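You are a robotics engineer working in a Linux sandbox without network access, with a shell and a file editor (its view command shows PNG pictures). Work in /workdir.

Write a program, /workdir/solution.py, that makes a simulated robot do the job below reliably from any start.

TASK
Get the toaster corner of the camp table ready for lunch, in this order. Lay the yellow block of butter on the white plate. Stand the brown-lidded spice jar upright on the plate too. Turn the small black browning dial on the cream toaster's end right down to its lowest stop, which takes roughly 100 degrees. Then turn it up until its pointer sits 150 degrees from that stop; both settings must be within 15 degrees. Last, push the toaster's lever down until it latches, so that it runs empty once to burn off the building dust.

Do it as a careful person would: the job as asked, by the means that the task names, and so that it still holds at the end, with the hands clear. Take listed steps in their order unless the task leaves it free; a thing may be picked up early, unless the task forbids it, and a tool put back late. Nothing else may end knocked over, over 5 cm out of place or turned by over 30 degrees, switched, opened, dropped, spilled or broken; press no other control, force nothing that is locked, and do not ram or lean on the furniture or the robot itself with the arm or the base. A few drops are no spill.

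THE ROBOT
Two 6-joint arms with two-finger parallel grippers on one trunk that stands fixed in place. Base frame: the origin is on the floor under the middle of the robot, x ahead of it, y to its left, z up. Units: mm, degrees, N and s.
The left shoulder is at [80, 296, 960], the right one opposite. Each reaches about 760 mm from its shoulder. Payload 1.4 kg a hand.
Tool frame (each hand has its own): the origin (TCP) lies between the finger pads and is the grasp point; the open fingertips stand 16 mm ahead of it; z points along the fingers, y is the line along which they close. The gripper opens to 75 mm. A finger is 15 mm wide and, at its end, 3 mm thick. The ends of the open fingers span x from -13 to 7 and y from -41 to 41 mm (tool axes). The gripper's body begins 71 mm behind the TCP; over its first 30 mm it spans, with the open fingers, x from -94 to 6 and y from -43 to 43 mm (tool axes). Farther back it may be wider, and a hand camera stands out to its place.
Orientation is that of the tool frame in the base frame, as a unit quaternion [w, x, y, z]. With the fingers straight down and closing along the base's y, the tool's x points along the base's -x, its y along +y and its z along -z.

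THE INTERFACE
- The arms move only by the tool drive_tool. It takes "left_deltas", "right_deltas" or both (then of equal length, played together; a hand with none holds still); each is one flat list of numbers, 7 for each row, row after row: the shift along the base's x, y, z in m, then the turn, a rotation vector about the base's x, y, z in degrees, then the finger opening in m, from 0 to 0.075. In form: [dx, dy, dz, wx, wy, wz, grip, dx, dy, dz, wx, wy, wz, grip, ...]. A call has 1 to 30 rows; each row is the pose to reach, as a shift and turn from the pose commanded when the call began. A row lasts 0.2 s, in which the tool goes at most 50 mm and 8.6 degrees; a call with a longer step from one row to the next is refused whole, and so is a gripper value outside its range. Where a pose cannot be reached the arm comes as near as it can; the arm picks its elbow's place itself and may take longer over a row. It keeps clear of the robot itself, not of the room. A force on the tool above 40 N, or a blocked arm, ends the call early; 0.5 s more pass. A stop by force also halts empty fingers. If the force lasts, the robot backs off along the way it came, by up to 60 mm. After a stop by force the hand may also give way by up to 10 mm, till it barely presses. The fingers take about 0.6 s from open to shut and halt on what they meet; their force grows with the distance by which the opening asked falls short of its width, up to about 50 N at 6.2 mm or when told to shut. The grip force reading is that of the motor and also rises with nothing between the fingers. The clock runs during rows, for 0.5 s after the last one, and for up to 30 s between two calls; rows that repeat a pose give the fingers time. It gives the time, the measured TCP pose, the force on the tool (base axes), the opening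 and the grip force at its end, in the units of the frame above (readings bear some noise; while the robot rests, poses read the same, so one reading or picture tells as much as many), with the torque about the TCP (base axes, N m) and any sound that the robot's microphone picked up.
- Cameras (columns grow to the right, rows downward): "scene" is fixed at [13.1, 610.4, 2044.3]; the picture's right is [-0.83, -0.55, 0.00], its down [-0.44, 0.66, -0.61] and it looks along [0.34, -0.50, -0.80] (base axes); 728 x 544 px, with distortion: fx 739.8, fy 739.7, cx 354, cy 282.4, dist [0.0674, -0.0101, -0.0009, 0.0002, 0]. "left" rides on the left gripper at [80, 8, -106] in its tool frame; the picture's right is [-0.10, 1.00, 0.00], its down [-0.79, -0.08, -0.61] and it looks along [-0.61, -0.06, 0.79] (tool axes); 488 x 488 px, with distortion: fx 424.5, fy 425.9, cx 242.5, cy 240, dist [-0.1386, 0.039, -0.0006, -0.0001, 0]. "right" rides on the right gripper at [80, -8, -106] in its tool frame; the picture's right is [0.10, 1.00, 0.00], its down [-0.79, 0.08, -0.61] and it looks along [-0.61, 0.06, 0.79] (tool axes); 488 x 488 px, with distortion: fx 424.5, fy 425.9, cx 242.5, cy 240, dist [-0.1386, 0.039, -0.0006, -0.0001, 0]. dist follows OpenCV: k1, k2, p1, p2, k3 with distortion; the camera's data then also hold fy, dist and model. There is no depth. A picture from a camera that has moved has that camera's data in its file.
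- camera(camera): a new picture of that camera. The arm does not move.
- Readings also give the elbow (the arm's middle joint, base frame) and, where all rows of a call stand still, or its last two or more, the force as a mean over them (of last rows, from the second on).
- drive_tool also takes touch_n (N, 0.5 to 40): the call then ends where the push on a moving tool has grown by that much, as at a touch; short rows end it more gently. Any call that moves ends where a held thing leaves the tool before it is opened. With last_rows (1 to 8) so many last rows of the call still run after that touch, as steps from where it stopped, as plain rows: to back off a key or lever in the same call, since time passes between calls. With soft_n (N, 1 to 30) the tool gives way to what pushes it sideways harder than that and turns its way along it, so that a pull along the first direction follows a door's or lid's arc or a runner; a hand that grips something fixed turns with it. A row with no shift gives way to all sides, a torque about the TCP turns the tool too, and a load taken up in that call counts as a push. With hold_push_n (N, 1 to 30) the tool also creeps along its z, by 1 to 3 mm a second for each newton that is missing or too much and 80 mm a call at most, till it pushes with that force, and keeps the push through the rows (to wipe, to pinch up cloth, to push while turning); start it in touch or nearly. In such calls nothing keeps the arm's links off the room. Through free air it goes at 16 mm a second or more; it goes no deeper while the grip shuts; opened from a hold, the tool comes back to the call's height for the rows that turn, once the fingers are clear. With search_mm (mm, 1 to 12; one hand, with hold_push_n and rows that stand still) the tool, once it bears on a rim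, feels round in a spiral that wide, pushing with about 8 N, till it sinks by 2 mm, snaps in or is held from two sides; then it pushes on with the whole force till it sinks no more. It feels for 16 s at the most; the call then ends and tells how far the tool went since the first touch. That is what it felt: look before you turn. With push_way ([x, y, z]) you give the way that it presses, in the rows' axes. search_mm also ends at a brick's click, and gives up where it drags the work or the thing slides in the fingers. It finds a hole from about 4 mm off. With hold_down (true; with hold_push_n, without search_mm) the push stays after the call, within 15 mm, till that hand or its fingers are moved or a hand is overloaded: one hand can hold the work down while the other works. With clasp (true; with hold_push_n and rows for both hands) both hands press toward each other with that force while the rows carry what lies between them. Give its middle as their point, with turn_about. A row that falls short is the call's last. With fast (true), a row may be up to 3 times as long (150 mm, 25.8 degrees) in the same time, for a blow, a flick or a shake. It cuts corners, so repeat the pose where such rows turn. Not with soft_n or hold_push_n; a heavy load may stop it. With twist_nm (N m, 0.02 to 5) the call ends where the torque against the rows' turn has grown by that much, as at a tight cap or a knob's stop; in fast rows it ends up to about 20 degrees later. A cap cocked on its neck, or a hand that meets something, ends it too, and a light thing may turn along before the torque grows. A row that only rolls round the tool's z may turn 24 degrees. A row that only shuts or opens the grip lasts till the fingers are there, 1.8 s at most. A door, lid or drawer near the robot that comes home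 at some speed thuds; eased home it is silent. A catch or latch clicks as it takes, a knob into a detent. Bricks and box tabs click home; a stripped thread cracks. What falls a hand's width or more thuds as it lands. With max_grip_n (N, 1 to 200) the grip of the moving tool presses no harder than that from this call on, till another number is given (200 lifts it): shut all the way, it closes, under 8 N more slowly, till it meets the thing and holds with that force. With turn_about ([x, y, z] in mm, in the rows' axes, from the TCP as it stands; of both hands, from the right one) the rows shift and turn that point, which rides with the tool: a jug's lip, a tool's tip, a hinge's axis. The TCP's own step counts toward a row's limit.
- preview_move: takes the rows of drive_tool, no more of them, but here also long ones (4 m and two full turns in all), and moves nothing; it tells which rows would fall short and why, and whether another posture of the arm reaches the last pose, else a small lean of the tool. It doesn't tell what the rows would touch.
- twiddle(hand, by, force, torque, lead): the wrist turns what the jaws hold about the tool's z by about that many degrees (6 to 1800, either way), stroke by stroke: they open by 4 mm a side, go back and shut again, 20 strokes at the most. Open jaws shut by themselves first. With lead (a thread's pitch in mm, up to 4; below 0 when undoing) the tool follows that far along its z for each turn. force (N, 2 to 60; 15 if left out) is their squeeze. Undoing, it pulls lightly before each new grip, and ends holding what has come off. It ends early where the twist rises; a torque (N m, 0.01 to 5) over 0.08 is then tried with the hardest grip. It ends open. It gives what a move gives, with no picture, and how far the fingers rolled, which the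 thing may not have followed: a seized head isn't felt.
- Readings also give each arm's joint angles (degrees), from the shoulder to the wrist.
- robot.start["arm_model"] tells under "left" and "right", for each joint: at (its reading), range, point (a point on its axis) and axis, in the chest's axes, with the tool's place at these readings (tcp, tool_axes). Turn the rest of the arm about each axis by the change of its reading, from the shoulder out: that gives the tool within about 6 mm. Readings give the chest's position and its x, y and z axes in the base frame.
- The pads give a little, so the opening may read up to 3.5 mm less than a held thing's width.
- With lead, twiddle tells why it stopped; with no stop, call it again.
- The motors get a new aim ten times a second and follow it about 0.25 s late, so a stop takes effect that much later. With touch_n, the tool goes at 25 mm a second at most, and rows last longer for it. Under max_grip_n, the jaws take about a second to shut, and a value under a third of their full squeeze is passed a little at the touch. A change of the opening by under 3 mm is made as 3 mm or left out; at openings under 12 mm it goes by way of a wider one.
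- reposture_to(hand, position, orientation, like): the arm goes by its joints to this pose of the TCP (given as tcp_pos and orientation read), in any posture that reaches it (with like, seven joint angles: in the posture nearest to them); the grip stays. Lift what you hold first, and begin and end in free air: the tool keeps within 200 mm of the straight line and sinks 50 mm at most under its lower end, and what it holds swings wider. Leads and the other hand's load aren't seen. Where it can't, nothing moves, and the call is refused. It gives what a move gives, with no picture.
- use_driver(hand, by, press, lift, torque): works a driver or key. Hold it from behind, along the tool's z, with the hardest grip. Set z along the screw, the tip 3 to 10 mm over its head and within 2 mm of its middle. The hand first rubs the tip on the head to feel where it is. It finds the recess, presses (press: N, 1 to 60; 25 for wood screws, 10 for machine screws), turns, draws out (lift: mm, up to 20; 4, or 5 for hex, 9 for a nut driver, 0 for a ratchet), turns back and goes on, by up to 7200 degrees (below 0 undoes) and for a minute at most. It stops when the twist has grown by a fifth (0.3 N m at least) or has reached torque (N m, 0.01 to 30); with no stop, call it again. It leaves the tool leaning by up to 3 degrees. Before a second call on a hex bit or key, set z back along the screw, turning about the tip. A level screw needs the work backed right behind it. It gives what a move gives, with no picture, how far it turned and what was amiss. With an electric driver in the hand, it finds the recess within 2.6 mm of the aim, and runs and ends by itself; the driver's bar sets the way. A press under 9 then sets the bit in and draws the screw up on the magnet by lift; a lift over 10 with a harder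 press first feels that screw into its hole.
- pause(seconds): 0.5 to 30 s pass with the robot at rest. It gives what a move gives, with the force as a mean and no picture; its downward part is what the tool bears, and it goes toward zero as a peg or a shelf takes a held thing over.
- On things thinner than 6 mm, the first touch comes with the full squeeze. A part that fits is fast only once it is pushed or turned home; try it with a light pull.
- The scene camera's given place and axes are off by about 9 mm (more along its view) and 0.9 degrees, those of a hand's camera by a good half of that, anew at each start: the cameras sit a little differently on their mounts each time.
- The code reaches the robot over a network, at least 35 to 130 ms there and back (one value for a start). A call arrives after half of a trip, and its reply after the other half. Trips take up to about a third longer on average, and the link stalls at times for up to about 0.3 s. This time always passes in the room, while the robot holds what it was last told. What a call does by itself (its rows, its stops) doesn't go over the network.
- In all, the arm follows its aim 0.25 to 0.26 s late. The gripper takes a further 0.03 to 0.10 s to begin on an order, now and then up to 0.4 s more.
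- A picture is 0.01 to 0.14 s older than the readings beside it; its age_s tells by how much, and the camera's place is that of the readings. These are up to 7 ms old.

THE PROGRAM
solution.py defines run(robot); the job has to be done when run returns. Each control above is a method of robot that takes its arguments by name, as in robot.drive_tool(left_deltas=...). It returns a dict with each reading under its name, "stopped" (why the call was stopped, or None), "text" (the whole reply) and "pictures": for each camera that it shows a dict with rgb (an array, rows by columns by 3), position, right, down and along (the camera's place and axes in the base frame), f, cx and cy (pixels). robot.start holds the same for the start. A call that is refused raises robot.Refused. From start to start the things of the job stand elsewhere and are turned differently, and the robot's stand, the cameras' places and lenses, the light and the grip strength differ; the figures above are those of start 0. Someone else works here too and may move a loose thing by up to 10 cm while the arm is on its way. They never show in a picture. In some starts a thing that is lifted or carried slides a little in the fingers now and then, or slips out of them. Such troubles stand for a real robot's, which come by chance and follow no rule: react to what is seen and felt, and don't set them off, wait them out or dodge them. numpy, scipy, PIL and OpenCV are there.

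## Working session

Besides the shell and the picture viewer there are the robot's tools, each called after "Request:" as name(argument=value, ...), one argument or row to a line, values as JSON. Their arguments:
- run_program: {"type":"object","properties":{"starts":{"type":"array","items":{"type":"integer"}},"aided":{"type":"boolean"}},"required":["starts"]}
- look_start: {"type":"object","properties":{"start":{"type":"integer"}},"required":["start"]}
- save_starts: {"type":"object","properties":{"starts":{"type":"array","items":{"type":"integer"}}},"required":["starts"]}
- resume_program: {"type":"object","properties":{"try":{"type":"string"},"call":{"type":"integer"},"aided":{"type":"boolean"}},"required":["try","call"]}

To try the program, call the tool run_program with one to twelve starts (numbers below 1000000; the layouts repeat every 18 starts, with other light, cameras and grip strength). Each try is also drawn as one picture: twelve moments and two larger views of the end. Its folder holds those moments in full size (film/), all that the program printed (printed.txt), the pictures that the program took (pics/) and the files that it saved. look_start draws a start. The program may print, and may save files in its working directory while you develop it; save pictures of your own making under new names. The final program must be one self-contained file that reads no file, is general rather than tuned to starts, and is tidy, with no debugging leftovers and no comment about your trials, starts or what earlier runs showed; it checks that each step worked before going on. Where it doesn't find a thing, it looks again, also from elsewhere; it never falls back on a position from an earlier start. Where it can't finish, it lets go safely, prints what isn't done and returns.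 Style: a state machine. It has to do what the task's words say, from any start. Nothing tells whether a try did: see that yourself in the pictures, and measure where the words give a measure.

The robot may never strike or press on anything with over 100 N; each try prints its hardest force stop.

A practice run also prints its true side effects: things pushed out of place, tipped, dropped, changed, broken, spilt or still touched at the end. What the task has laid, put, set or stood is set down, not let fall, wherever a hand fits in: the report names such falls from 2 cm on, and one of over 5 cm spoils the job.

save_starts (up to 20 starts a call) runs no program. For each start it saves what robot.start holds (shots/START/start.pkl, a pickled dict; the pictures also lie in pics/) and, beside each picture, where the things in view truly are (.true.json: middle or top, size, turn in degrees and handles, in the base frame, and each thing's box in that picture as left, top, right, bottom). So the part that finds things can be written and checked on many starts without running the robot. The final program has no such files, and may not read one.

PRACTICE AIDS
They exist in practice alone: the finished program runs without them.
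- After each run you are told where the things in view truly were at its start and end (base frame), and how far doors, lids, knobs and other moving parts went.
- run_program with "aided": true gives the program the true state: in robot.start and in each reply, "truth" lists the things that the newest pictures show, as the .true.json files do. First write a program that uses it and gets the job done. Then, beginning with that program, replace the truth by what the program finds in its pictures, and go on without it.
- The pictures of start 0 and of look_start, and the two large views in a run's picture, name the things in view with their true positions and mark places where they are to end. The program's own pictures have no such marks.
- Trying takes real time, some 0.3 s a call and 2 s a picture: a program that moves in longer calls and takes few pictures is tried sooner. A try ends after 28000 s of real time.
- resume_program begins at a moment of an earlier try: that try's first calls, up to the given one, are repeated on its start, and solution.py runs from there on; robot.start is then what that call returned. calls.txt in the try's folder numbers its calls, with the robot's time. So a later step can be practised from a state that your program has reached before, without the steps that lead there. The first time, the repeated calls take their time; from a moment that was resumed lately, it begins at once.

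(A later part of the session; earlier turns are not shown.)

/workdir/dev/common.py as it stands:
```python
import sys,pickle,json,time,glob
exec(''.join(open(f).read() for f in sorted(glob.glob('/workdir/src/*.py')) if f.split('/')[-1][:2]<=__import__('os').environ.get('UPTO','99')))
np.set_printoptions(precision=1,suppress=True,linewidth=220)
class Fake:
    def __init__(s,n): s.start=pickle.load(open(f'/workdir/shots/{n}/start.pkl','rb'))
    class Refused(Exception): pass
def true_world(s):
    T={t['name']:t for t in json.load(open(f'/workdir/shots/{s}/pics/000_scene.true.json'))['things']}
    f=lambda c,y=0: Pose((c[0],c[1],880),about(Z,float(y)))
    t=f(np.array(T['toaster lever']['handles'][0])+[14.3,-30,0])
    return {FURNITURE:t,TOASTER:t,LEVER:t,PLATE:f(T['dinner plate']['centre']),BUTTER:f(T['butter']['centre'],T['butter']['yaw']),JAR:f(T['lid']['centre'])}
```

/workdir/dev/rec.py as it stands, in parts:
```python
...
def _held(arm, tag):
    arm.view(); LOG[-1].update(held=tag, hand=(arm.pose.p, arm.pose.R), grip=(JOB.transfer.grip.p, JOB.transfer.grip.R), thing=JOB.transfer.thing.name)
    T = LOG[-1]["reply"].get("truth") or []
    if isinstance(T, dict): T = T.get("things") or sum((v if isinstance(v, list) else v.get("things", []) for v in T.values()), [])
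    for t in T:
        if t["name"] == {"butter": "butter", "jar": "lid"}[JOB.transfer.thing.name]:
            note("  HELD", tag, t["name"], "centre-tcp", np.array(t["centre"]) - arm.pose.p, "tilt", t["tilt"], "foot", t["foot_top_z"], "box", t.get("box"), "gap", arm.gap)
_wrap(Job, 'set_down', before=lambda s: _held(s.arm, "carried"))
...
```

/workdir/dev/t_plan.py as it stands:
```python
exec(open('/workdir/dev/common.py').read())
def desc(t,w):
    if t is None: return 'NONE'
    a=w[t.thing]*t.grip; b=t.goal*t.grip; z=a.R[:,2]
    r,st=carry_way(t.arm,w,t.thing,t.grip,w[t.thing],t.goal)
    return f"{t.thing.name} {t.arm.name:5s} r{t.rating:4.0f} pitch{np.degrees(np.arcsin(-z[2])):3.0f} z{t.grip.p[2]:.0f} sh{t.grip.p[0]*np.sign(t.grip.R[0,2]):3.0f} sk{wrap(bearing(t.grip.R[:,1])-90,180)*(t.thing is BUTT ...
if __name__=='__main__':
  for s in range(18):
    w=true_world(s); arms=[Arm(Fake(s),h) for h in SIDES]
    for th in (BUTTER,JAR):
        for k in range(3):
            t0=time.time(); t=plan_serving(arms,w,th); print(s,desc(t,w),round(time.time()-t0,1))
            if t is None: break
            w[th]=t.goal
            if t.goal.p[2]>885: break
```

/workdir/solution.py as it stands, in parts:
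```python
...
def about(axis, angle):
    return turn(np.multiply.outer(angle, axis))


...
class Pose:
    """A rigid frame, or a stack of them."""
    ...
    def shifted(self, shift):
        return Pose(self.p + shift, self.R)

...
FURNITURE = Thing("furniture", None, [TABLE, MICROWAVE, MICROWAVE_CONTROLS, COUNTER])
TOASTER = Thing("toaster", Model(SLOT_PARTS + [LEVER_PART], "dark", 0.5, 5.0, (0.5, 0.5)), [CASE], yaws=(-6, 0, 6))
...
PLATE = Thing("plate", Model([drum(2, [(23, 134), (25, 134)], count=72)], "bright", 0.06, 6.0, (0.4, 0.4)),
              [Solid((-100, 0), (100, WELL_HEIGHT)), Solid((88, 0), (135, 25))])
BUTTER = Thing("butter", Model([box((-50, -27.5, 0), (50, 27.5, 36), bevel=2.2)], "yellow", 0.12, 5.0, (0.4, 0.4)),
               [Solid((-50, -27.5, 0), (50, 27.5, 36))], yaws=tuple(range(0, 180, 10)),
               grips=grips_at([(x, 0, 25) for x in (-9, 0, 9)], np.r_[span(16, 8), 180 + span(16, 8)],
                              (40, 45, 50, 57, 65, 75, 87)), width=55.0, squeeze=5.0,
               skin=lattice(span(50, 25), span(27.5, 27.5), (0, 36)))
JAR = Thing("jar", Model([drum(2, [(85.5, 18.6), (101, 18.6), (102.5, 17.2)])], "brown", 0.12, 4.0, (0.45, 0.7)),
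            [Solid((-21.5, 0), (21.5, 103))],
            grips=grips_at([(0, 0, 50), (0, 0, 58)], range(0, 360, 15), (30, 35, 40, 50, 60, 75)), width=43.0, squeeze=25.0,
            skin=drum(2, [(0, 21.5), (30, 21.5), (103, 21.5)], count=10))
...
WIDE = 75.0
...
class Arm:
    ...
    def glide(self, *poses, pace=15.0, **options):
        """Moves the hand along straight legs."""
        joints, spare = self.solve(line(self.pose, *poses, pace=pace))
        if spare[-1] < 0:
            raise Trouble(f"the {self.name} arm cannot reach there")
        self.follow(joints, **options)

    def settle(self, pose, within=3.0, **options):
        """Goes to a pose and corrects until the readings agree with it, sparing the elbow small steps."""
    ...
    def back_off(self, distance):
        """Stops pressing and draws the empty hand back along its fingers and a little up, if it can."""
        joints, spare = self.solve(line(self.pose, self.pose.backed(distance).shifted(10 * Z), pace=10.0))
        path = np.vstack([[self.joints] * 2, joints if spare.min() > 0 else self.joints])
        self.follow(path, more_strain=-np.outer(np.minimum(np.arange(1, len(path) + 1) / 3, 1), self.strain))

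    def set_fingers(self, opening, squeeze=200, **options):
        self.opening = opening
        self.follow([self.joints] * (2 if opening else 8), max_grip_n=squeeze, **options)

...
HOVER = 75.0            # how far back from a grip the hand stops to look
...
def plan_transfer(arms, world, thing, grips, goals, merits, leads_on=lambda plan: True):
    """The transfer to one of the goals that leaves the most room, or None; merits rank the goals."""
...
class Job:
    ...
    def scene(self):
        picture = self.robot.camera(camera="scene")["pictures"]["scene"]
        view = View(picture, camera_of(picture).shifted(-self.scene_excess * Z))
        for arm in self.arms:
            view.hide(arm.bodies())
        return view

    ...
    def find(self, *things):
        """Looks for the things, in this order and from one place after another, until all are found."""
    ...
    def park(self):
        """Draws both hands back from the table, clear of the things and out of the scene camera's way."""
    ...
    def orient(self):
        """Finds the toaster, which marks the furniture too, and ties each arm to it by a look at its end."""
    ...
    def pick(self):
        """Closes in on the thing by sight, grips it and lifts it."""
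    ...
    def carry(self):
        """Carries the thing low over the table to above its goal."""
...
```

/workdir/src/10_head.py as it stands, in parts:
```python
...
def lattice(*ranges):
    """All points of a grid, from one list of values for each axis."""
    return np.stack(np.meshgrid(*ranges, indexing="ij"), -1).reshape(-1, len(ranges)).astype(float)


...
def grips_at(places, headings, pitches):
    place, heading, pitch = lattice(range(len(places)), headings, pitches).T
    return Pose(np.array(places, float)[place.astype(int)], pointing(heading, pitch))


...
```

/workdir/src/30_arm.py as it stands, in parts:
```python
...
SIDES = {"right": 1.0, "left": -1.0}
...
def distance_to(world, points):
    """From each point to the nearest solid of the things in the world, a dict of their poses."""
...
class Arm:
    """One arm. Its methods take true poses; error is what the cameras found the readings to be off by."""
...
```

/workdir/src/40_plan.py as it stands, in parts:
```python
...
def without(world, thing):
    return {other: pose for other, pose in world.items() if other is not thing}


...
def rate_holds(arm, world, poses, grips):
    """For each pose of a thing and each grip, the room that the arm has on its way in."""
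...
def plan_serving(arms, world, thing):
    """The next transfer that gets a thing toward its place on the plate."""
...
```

View /workdir/runs/017_start17/film.png

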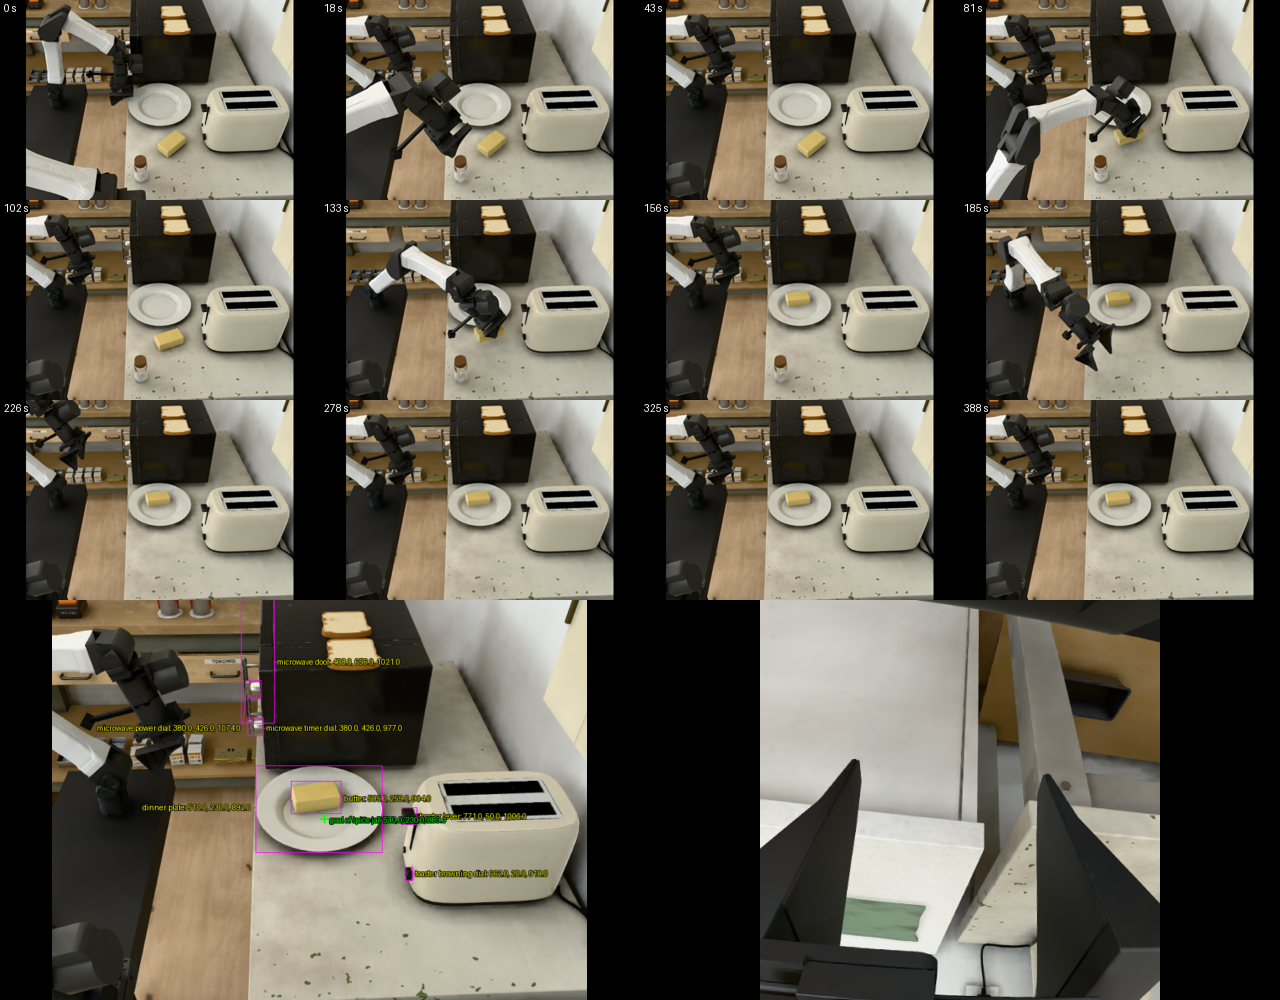

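```bash
cd /workdir; python3 - <<'EOF'
import pickle,numpy as np
np.set_printoptions(precision=1,suppress=True,linewidth=200)
def show(run,ids):
    L=pickle.load(open(f'runs/{run}/log.pkl','rb'))
    for i in ids:
        e=L[i-1]; r=e['reply']; h=e.get('arm','left')
        print(run,i,e['call'],{k:(len(v)//7 if 'deltas' in k else v) for k,v in e['kw'].items()},r.get('time'),r.get(h+'_tcp_pos'),r.get(h+'_opening'),r.get(h+'_finger_force'),r.get('stopped'),[l for l in r['text'].split('\n') if not l.startswith(('left_','right_','chest','time'))][:4])
        for t in r.get('truth') or []:
            if t['name'] in('spice jar','butter'): print('     ',t['name'],t['centre'],t['yaw'],t['tilt'])
show('017_start17',[23,24,25,26,27,82,83,84,85,86,87,88]); show('017_start11',[53,54,55,56,57,58])
EOF
ls runs/017_start17 runs/017_start17/film; sed -n 80,92p runs/017_start17/calls.txt | cut -c1-200
```

```text
017_start17 23 drive_tool {'right_deltas': 4} 71.4 [544.3, 11.6, 901.8] 75.0 0.0 None ["right joints allow a turn about the tool's z of: [110.0, -130.0]"]
      butter [542.0, 11.0, 898.0] -139.0 0
      spice jar [426.0, -117.0, 930.0] -4.0 0
017_start17 24 drive_tool {'right_deltas': 8, 'max_grip_n': 5.0} 75.0 [546.5, 14.0, 903.2] 54.9 3.2 None ["right joints allow a turn about the tool's z of: [110.0, -130.0]"]
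      butter [541.0, 10.0, 898.0] -149.0 0
      spice jar [426.0, -117.0, 930.0] -4.0 0
017_start17 25 camera {'camera': 'right'} None None None None None ['taken']
      butter [541.0, 10.0, 898.0] -149.0 0
      spice jar [426.0, -117.0, 930.0] -4.0 0
017_start17 26 drive_tool {'right_deltas': 5} 76.8 [173.4, 301.6, 987.0] 75.0 0.2 stopped in row 3 (right hand): the held thing left the tool; the commanded pose is now the measured one ["right joints allow a turn about the tool's z of: [110.0, -130.0]", 'stopped in row 3 (right hand): the held thing left the tool; the commanded pose is now the measured one']
      butter [535.0, 5.0, 898.0] -154.0 0
      spice jar [426.0, -117.0, 930.0] -4.0 0
017_start17 27 camera {'camera': 'right'} None None None None None ['taken']
      butter [535.0, 5.0, 898.0] -154.0 0
      spice jar [426.0, -117.0, 930.0] -4.0 0
017_start17 82 drive_tool {'left_deltas': 8, 'max_grip_n': 25.0} 179.3 [425.5, -118.6, 948.7] 42.5 21.3 None ["left joints allow a turn about the tool's z of: [130.0, -110.0]"]
      butter [505.0, 259.0, 904.0] -171.0 0
      spice jar [427.0, -116.0, 930.0] -3.0 0
017_start17 83 camera {'camera': 'left'} None None None None None ['taken']
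      butter [505.0, 259.0, 904.0] -171.0 0
      spice jar [427.0, -116.0, 930.0] -3.0 0
017_start17 84 drive_tool {'left_deltas': 4} 180.9 [421.6, -110.7, 977.3] 42.5 21.7 None ["left joints allow a turn about the tool's z of: [130.0, -110.0]"]
      butter [505.0, 259.0, 904.0] -171.0 0
      spice jar [422.0, -108.0, 958.0] -3.0 2
017_start17 85 drive_tool {'left_deltas': 2} 181.9 [425.4, -117.4, 990.8] 42.8 0.1 None ["left joints allow a turn about the tool's z of: [130.0, -110.0]"]
      butter [505.0, 259.0, 904.0] -171.0 0
      spice jar [408.0, -101.0, 935.0] 1.0 26
017_start17 86 drive_tool {'left_deltas': 1} 183.9 [428.7, -118.5, 996.7] 0.0 17.8 stopped in row 1 (left hand): the held thing left the tool; the commanded pose is now the measured one ["left joints allow a turn about the tool's z of: [130.0, -110.0]", 'heard: thud, thud', 'stopped in row 1 (left hand): the held thing left the tool; the commanded pose is now the measured one']
      butter [505.0, 259.0, 904.0] -171.0 0
      spice jar [312.0, -122.0, 22.0] 10.0 90
017_start17 87 drive_tool {'left_deltas': 2, 'max_grip_n': 200} 185.3 [428.4, -118.8, 996.9] 74.4 0.0 None ["left joints allow a turn about the tool's z of: [130.0, -110.0]"]
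      butter [505.0, 259.0, 904.0] -171.0 0
      spice jar [312.0, -122.0, 22.0] 10.0 90
017_start17 88 drive_tool {'left_deltas': 11} 188.2 [381.5, -84.0, 1053.4] 74.4 0.0 None ["left joints allow a turn about the tool's z of: [130.0, -110.0]"]
      butter [505.0, 259.0, 904.0] -171.0 0
      spice jar [312.0, -122.0, 22.0] 10.0 90
017_start11 53 drive_tool {'left_deltas': 4} 121.5 [445.7, -38.3, 913.0] 74.9 0.0 None ["left joints allow a turn about the tool's z of: [150.0, -90.0]"]
      butter [445.0, -27.0, 898.0] -20.0 0
      spice jar [438.0, -139.0, 930.0] -136.0 0
017_start11 54 drive_tool {'left_deltas': 8, 'max_grip_n': 5.0} 125.1 [447.6, -40.2, 914.2] 55.0 4.0 None ["left joints allow a turn about the tool's z of: [150.0, -90.0]"]
      butter [446.0, -26.0, 898.0] -17.0 0
      spice jar [438.0, -139.0, 930.0] -136.0 0
017_start11 55 camera {'camera': 'left'} None None None None None ['taken']
      butter [446.0, -26.0, 898.0] -17.0 0
      spice jar [438.0, -139.0, 930.0] -136.0 0
017_start11 56 drive_tool {'left_deltas': 5} 128.1 [446.0, -36.6, 955.4] 30.8 0.0 stopped in row 5 (left hand): the held thing left the tool; the commanded pose is now the measured one ["left joints allow a turn about the tool's z of: [150.0, -90.0]", 'stopped in row 5 (left hand): the held thing left the tool; the commanded pose is now the measured one']
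      butter [439.0, -21.0, 898.0] -12.0 0
      spice jar [438.0, -139.0, 930.0] -136.0 0
017_start11 57 camera {'camera': 'left'} None None None None None ['taken']
      butter [439.0, -21.0, 898.0] -12.0 0
      spice jar [438.0, -139.0, 930.0] -136.0 0
017_start11 58 drive_tool {'left_deltas': 18} 132.4 [497.4, 175.7, 954.4] 0.0 37.1 None ["left joints allow a turn about the tool's z of: [120.0, -110.0]"]
      butter [439.0, -21.0, 898.0] -12.0 0
      spice jar [438.0, -139.0, 930.0] -136.0 0
runs/017_start17:
calls.txt
film
film.png
log.pkl
notes.txt
pics
printed.txt
solution.py

runs/017_start17/film:
00_0s.png
01_18s.png
02_43s.png
03_81s.png
04_102s.png
05_133s.png
06_156s.png
07_185s.png
08_226s.png
09_278s.png
10_325s.png
11_388s.png
80 173.9 s camera
81 175.4 s drive_tool
82 179.3 s drive_tool
83 179.4 s camera
84 180.9 s drive_tool
85 181.9 s drive_tool
86 183.9 s drive_tool
87 185.3 s drive_tool
88 188.2 s drive_tool
89 194.9 s drive_tool
90 199.5 s drive_tool
91 199.7 s camera
92 204.7 s drive_tool
```

```bash
cd /workdir; cat dev/build.sh; cat > dev/x_drop.py <<'EOF'


def truth_of(reply, name):
    return next((t for t in reply.get("truth") or [] if t["name"] == name), None)
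def experiment(job):
    job.park(); job.orient(); job.find(TOASTER, PLATE, JAR, BUTTER)
    goal = job.world[FURNITURE] * Pose((-130, -150, 0))
    goals = Pose(goal.p, about(Z, np.arange(0, 360, 15)))
    job.transfer = plan_transfer(job.arms, job.world, JAR, JAR.grips, goals, np.zeros(24))
    job.pick(); job.carry(); arm = job.arm; hand = job.transfer.goal * job.transfer.grip
    for h, tilt in ((15, 0), (15, 4), (25, 0), (25, 4), (33, 0), (33, -4), (33, 4), (40, 0), (40, 4), (40, -4), (48, 2), (48, 8), (48, 15)):
        up = (job.transfer.goal * job.transfer.grip).shifted(h * Z); up = Pose(up.p, about(up.R[:, 1], tilt) @ up.R)
        arm.glide(up, pace=6.0); arm.settle(up, within=2.0)
        a = truth_of(job.robot.camera(camera="scene"), "spice jar") or truth_of(job.robot.camera(camera=arm.name), "spice jar")
        arm.set_fingers(50.0); job.robot.pause(seconds=1.0)
        b = truth_of(job.robot.camera(camera=arm.name), "spice jar") or truth_of(job.robot.camera(camera="scene"), "spice jar")
        print(h, tilt, "before", a and (a["centre"], a["tilt"], a["foot_top_z"][0]), "after", b and (b["centre"], b["tilt"]))
        arm.set_fingers(WIDE)
        if b is None or b["tilt"] > 10: break
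        job.transfer.goal = job.transfer.goal.shifted(np.r_[np.array(b["centre"][:2]) - a["centre"][:2], 0] * 0.5)
        hand = job.transfer.goal * job.transfer.grip
        arm.glide(hand, pace=6.0); arm.settle(hand); arm.set_fingers(0.0, 24.9)
    arm.back_off(HOVER); job.park(); job.scene()
EOF
dev/build.sh dev/rec.py dev/x_drop.py; tail -3 solution.py
```

```text
#!/bin/sh
cd /workdir; cat src/*.py $@ > solution.py; python3 -c "import ast;ast.parse(open('solution.py').read())"
        hand = job.transfer.goal * job.transfer.grip
        arm.glide(hand, pace=6.0); arm.settle(hand); arm.set_fingers(0.0, 24.9)
    arm.back_off(HOVER); job.park(); job.scene()
```

Request:
run_program(
  starts=[5,10],
  aided=true,
)

```text
start 5: the program ran to its end; ended at 61 s after 23 calls; force stops 0; side effects: none; picture: runs/018_start5/film.png
truly, at the start (base frame, mm): butter middle [435.0, -113.0, 898.0], turned -56.0 degrees; dinner plate middle [466.0, 120.0, 892.0], turned 90.0 degrees; spice jar middle [400.0, -242.0, 930.0], turned -9.0 degrees; toaster browning dial middle [612.0, -80.0, 918.0], turned to 100.0 degrees (shut 0.0, open 250.0); toaster lever middle [721.0, -50.0, 1006.0], slid to -0.0 (shut 0.0, open 76.0); microwave power dial middle [330.0, 327.0, 1074.0], turned to 180.0 degrees (shut 0.0, open 180.0); microwave timer dial middle [330.0, 327.0, 977.0], turned to 0.0 degrees (shut 0.0, open 300.0); slice of bread middle [538.0, 332.0, 1157.0]; lid middle [400.0, -242.0, 974.0], turned -9.0 degrees; microwave door middle [358.0, 556.0, 1021.0], turned to 0.0 degrees (shut 0.0, open 100.0); green hand towel middle [639.0, -572.0, 913.0], its own corners [[768.0, -399.0, 913.0], [526.0, -396.0, 913.0], [517.0, -737.0,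 913.0], [760.0, -740.0, 913.0]], 100% lying open
truly, at the end (base frame, mm): butter middle [435.0, -113.0, 898.0], turned -56.0 degrees; dinner plate middle [466.0, 120.0, 892.0], turned 90.0 degrees; spice jar middle [400.0, -242.0, 930.0], turned -9.0 degrees; toaster browning dial middle [612.0, -80.0, 918.0], turned to 100.0 degrees (shut 0.0, open 250.0); toaster lever middle [721.0, -50.0, 1006.0], slid to -0.0 (shut 0.0, open 76.0); lid middle [400.0, -242.0, 974.0], turned -9.0 degrees; toaster cancel button middle [615.0, -20.0, 918.0], slid to -0.0 (shut 0.0, open 2.0); slice of bread middle [538.0, 332.0, 1157.0]; green hand towel middle [639.0, -572.0, 913.0], its own corners [[768.0, -399.0, 913.0], [526.0, -396.0, 913.0], [517.0, -737.0, 913.0], [760.0, -740.0, 913.0]], 100% lying open; toaster middle [752.0, -50.0, 975.0], turned -90.0 degrees
truly, parts that move: toaster browning dial turns from 0 (shut) to 250 (open) degrees: 100 at the start, 100 to 100 on the way, 100 at the end; toaster lever slides from 0 (shut) to 76 (open) mm: -0 at the start, -0 to -0 on the way, -0 at the end; microwave power dial turns from 0 (shut) to 180 (open) degrees: 180 at the start, 180 to 180 on the way, 180 at the end; microwave timer dial turns from 0 (shut) to 300 (open) degrees: 0 at the start, 0 to 0 on the way, 0 at the end; microwave door turns from 0 (shut) to 100 (open) degrees: 0 at the start, 0 to 0 on the way, 0 at the end; toaster cancel button slides from 0 (shut) to 2 (open) mm: -0 at the start, -0 to -0 on the way, -0 at the end
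Traceback (most recent call last):
  File "solution.py", line 1311, in run
    try: globals().get("experiment", Job.run)(job)
         ~~~~~~~~~~~~~~~~~~~~~~~~~~~~~~~~~~~~^^^^^
  File "solution.py", line 1324, in experiment
    job.pick(); job.carry(); arm = job.arm; hand = job.transfer.goal * job.transfer.grip
    ~~~~~~~~^^
  File "solution.py", line 1273, in g
    try: r = f(self, *a, **k)
             ~^^^^^^^^^^^^^^^
  File "solution.py", line 1052, in pick
    self.sight(thing, thing.model, 12, leeway, tolerance=12.0)
    ~~~~~~~~~~^^^^^^^^^^^^^^^^^^^^^^^^^^^^^^^^^^^^^^^^^^^^^^^^
  File "solution.py", line 985, in sight
    raise Trouble(f"the {thing.name} is {off:.0f} mm from where it was")
<run_path>.Trouble: the jar is 12 mm from where it was

start 10: the program ran to its end; ended at 76 s after 35 calls; force stops 0; side effects: spice jar tipped; picture: runs/018_start10/film.png
truly, at the start (base frame, mm): butter middle [446.0, -58.0, 898.0], turned -14.0 degrees; dinner plate middle [472.0, 143.0, 892.0], turned 2.0 degrees; spice jar middle [547.0, -208.0, 930.0], turned -108.0 degrees; toaster browning dial middle [662.0, -30.0, 918.0], turned to 100.0 degrees (shut 0.0, open 250.0); toaster lever middle [771.0, 0.0, 1006.0], slid to -0.0 (shut 0.0, open 76.0); microwave timer dial middle [380.0, 377.0, 977.0], turned to 0.0 degrees (shut 0.0, open 300.0); microwave power dial middle [380.0, 377.0, 1074.0], turned to 180.0 degrees (shut 0.0, open 180.0); lid middle [547.0, -208.0, 974.0], turned -108.0 degrees; microwave door middle [408.0, 606.0, 1021.0], turned to 0.0 degrees (shut 0.0, open 100.0); toaster cancel button middle [665.0, 30.0, 918.0], slid to -0.0 (shut 0.0, open 2.0); slice of bread middle [588.0, 414.0, 1157.0]; green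 hand towel middle [689.0, -522.0, 913.0], its own corners [[818.0, -349.0, 913.0], [576.0, -346.0, 913.0], [567.0, -687.0, 913.0], [810.0, -690.0, 913.0]], 100% lying open
truly, at the end (base frame, mm): butter middle [446.0, -58.0, 898.0], turned -14.0 degrees; dinner plate middle [472.0, 143.0, 892.0], turned 2.0 degrees; spice jar middle [471.0, -216.0, 902.0], turned -78.0 degrees; toaster browning dial middle [662.0, -30.0, 918.0], turned to 100.0 degrees (shut 0.0, open 250.0); toaster lever middle [771.0, 0.0, 1006.0], slid to -0.0 (shut 0.0, open 76.0); microwave timer dial middle [380.0, 377.0, 977.0], turned to 0.0 degrees (shut 0.0, open 300.0); microwave power dial middle [380.0, 377.0, 1074.0], turned to 180.0 degrees (shut 0.0, open 180.0); lid middle [428.0, -226.0, 902.0], turned -77.0 degrees; microwave door middle [408.0, 606.0, 1021.0], turned to 0.0 degrees (shut 0.0, open 100.0)
truly, parts that move: toaster browning dial turns from 0 (shut) to 250 (open) degrees: 100 at the start, 100 to 100 on the way, 100 at the end; toaster lever slides from 0 (shut) to 76 (open) mm: -0 at the start, -0 to -0 on the way, -0 at the end; microwave timer dial turns from 0 (shut) to 300 (open) degrees: 0 at the start, 0 to 0 on the way, 0 at the end; microwave power dial turns from 0 (shut) to 180 (open) degrees: 180 at the start, 180 to 180 on the way, 180 at the end; microwave door turns from 0 (shut) to 100 (open) degrees: 0 at the start, 0 to 0 on the way, 0 at the end; toaster cancel button slides from 0 (shut) to 2 (open) mm: -0 at the start, -0 to -0 on the way, -0 at the end
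15 0 before ([535.0, -179.0, 943.0], 1, 893.0) after ([471.0, -216.0, 902.0], 90)
```

```bash
cd /workdir; cat > dev/t_lying.py <<'EOF'
exec(open('/workdir/dev/t_plan.py').read().split("if __name__")[0])
s=int(sys.argv[1]); w=true_world(s); arms=[Arm(Fake(s),h) for h in SIDES]
t=plan_serving(arms,w,BUTTER)
while t.goal.p[2]<885: w[t.thing]=t.goal; t=plan_serving(arms,w,BUTTER)
w[BUTTER]=t.goal; F=w[FURNITURE]; print('toaster',F.p,'plate',w[PLATE].p-F.p)
def stack(*P): return Pose(np.vstack([p.p for p in P]),np.vstack([p.R for p in P]))
A=grips_at([(0,0,58)],(-12,0,12),(20,25,30,35,40,45,50)); B=grips_at([(0,0,58)],(168,180,192),(160,150,145,140,135,130,125))
rest=without(w,JAR)
x,y,yaw=lattice((-235,-200,-160,-120,-80),range(-240,111,50),range(0,360,10)).T
spots=F*Pose(np.c_[x,y,0*x],about(Z,yaw))
for name,G in (('A',A),('B',B)):
    best=np.max([np.minimum(rate_holds(a,rest,spots,G),distance_to(rest,spots(JAR.skin*[1,1,0]+24*Z)).min(-1)[:,None]) for a in arms],0).reshape(5,8,36,3,7)
    print(name,'upright: by place'); print(best.max((2,3,4))); print(' by pitch',best.max((0,1,2,3)))
for p in ((-200,-150),(-150,-50),(-150,30),(-90,-150),(-220,40)):
    out=[]
    for G in (A,B):
        r=[]
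        for phi in range(0,360,15):
            R=about(Z,phi)@about(Y,90.); P=Pose(F.p+(*p,21.5)-R@(0,0,50),R)
            r.append(max(rate_holds(a,{**w,JAR:P},P,G).max() for a in arms))
        out.append(np.round(np.maximum(r,-9)).astype(int))
    print(p,'A',out[0]); print(p,'B',out[1])
EOF
python3 dev/t_lying.py 10; python3 dev/t_lying.py 13
```

```text
toaster [666.3 -30.  880. ] plate [-194.3  173.     0. ]
A upright: by place
[[24.  24.  24.  24.  24.  12.7 -1.  -1. ]
 [24.  24.  24.  24.  24.   7.8 -1.   4. ]
 [24.  24.  24.  24.  24.  11.3 -1.  -1. ]
 [24.  24.  24.  24.  24.  23.8 -1.  -1. ]
 [24.  24.  24.  24.  24.  24.   5.3 -1. ]]
 by pitch [24. 24. 24. 24. 24. 24. 24.]
B upright: by place
[[24.  24.  24.  24.  24.  12.5 -1.  -1. ]
 [24.  24.  24.  24.  24.   7.6 -1.   4. ]
 [24.  24.  24.  24.  24.  10.8 -1.  -1. ]
 [24.  24.  24.  18.1 19.3  5.9 -1.  -1. ]
 [21.4 16.1 15.7  9.8 -0.6 -0.5 -1.4 -1. ]]
 by pitch [-0.   3.3 11.7 22.8 24.  24.  24. ]
(-200, -150) A [-9 -9 -9 -9 -9 -6  0 -3 14 14 -9 -9 -9 -4 -9 -9 -9  8 13 -2 -2 -5 -8 -9]
(-200, -150) B [-9 -9 -9 -9 -9 -3 10 14 14 15 16 16 16 16 16 12 11 11 11 -3 -8 -9 -9 -9]
(-150, -50) A [-9 -9 -9 -9 -9 -3 -9 -7 -5 -1 -7 -9 -9 -9  0 -9 -9 -9 14  0 -5 -9 -9 -9]
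(-150, -50) B [-9 -9 -9 -9 -9 -6  2 12 12 12 14 14 14 14 14 14 14 14 14 -3 -7 -9 -9 -9]
(-150, 30) A [-9 -9 -9 -9 -3 -6 -8 -9 -9 -9 -9 -9 -9 -9 -9 -9 -9 -9 -8 -4 -3 -9 -9 -9]
(-150, 30) B [-9 -9 -9 -8 -4 -3 -3  0 -2 -3 -4 -8 -3 -8 -4 -6 -5 -6  7 -3 -4 -8 -9 -9]
(-90, -150) A [-9 -9 -9 -9 -9 -9 -9 -4 -4 -1 -9 -9 -9 -9 -9 -9 -9  8 -4 -4 -9 -9 -9 -9]
(-90, -150) B [-9 -9 -9 -9 -9 -9 -9 -5 -3 14 14 14 14 14 14 12 11  5 -7 -7 -6 -9 -9 -9]
(-220, 40) A [-9 -9 -9 -8 -9 -9 -9 -9 -9 -2 -3 -9 -9 -9 -9 -9 -6 -5 -9 -5 -9 -9 -9 -9]
(-220, 40) B [-9 -9 -9 -3 -9 -2 -1 -9 -4 -3 -9 -9 -9 -9 -9 -8 -6  5 -5 -9 -9 -5 -9 -9]
toaster [716.3  20.  880. ] plate [-192.3  201.     0. ]
A upright: by place
[[24.  24.  24.  24.  24.  24.  -1.  -1. ]
 [24.  24.  24.  24.  24.  24.  -1.  -1. ]
 [24.  24.  24.  24.  24.  24.  -1.  -1. ]
 [24.  24.  24.  24.  24.  24.   3.1 -1. ]
 [24.  24.  24.  24.  24.  24.  24.  -1. ]]
 by pitch [24. 24. 24. 24. 24. 24. 24.]
B upright: by place
[[ 24.   24.   24.   24.   24.   24.   -1.   -1. ]
 [ 24.   24.   24.   24.   15.4  12.1  -1.   -1. ]
 [ 24.   23.5  10.1  13.2   5.4  -0.   -1.   -1. ]
 [  9.   12.8   5.3  -0.1  -3.2  -0.3  -0.2  -1. ]
 [ -0.1  -0.1  -2.5 -13.4 -24.2 -20.8  -8.3  -1. ]]
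 by pitch [-0.1  0.9  8.7 20.  24.  24.  24. ]
(-200, -150) A [-9 -9 -9 -9 -9 -2 -4 -5 -4 14 -9 -9 -9 -9 -9 -9 -9 -9 13 -2 -3 -9 -9 -9]
(-200, -150) B [-9 -9 -9 -9 -9 -1  2 14 14 15 16 16 16 16 16 12 11 11 11 -6 -8 -9 -9 -9]
(-150, -50) A [-9 -9 -9 -9 -9 -9 -9 -9 -9 -5 -6 -9 -9 -9  0 -9 -9 -9 -1  0 -9 -9 -9 -9]
(-150, -50) B [-9 -9 -9 -9 -9 -7 -6  2 12 12 14 14 14 14 14 14 14 14  2 -1 -9 -9 -9 -9]
(-150, 30) A [-9 -9 -9 -9 -9 -2 -1 -9 -9 -9 -4 -9 -9 -9 -9 -4 -9 -9 -9 -9 -9 -9 -9 -9]
(-150, 30) B [-9 -9 -9 -9 -9 -2 -3 12 13 12 -3 -3 -2 -3  6 13 14 14 -1 -9 -9 -9 -9 -9]
(-90, -150) A [-9 -9 -9 -9 -9 -9 -9 -9 -9 -4 -9 -9 -9 -9 -9 -9 -9 -6 -4 -9 -9 -9 -9 -9]
(-90, -150) B [-9 -9 -9 -9 -9 -9 -9 -9 -7 -2 14 14 14 14 14 12  6 -7  0 -9 -9 -9 -9 -9]
(-220, 40) A [-9 -9 -9  0 -9 -2 -7 -9 -9 -9 -3 -9 -9 -9  0  1 -3 -7 -9 -4 -1 -9 -9 -9]
(-220, 40) B [-9 -9 -9 -4 -6  0 11  0 -3 -7 -5 -2 -8  0 -1 11 14 14 14 -1  0 -9 -9 -9]
```

```bash
cd /workdir; ls runs/018_start10/pics | tail -8; python3 - <<'EOF'
import cv2,glob,numpy as np
fs=sorted(glob.glob('/workdir/runs/018_start10/pics/*.png'))
a=cv2.imread([f for f in fs if 'scene' in f][-1]); b=cv2.imread([f for f in fs if 'scene' not in f][-1])
c=cv2.imread(sorted(glob.glob('/workdir/runs/016_start11/pics/*scene.png'))[-1])
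M=np.zeros((1088,1456,3),np.uint8); M[:544,:728]=a; M[:488,728:728+488]=b; M[544:,:728]=c
d=[f for f in sorted(glob.glob('/workdir/runs/016_start11/pics/*.png')) if 'scene' not in f][-2]; M[544:544+488,728:728+488]=cv2.imread(d)
cv2.imwrite('/tmp/o.png',M)
EOF
```

```text
033_scene.json
033_scene.png
035_scene.json
035_scene.png
038_right.json
038_right.png
044_scene.json
044_scene.png
```

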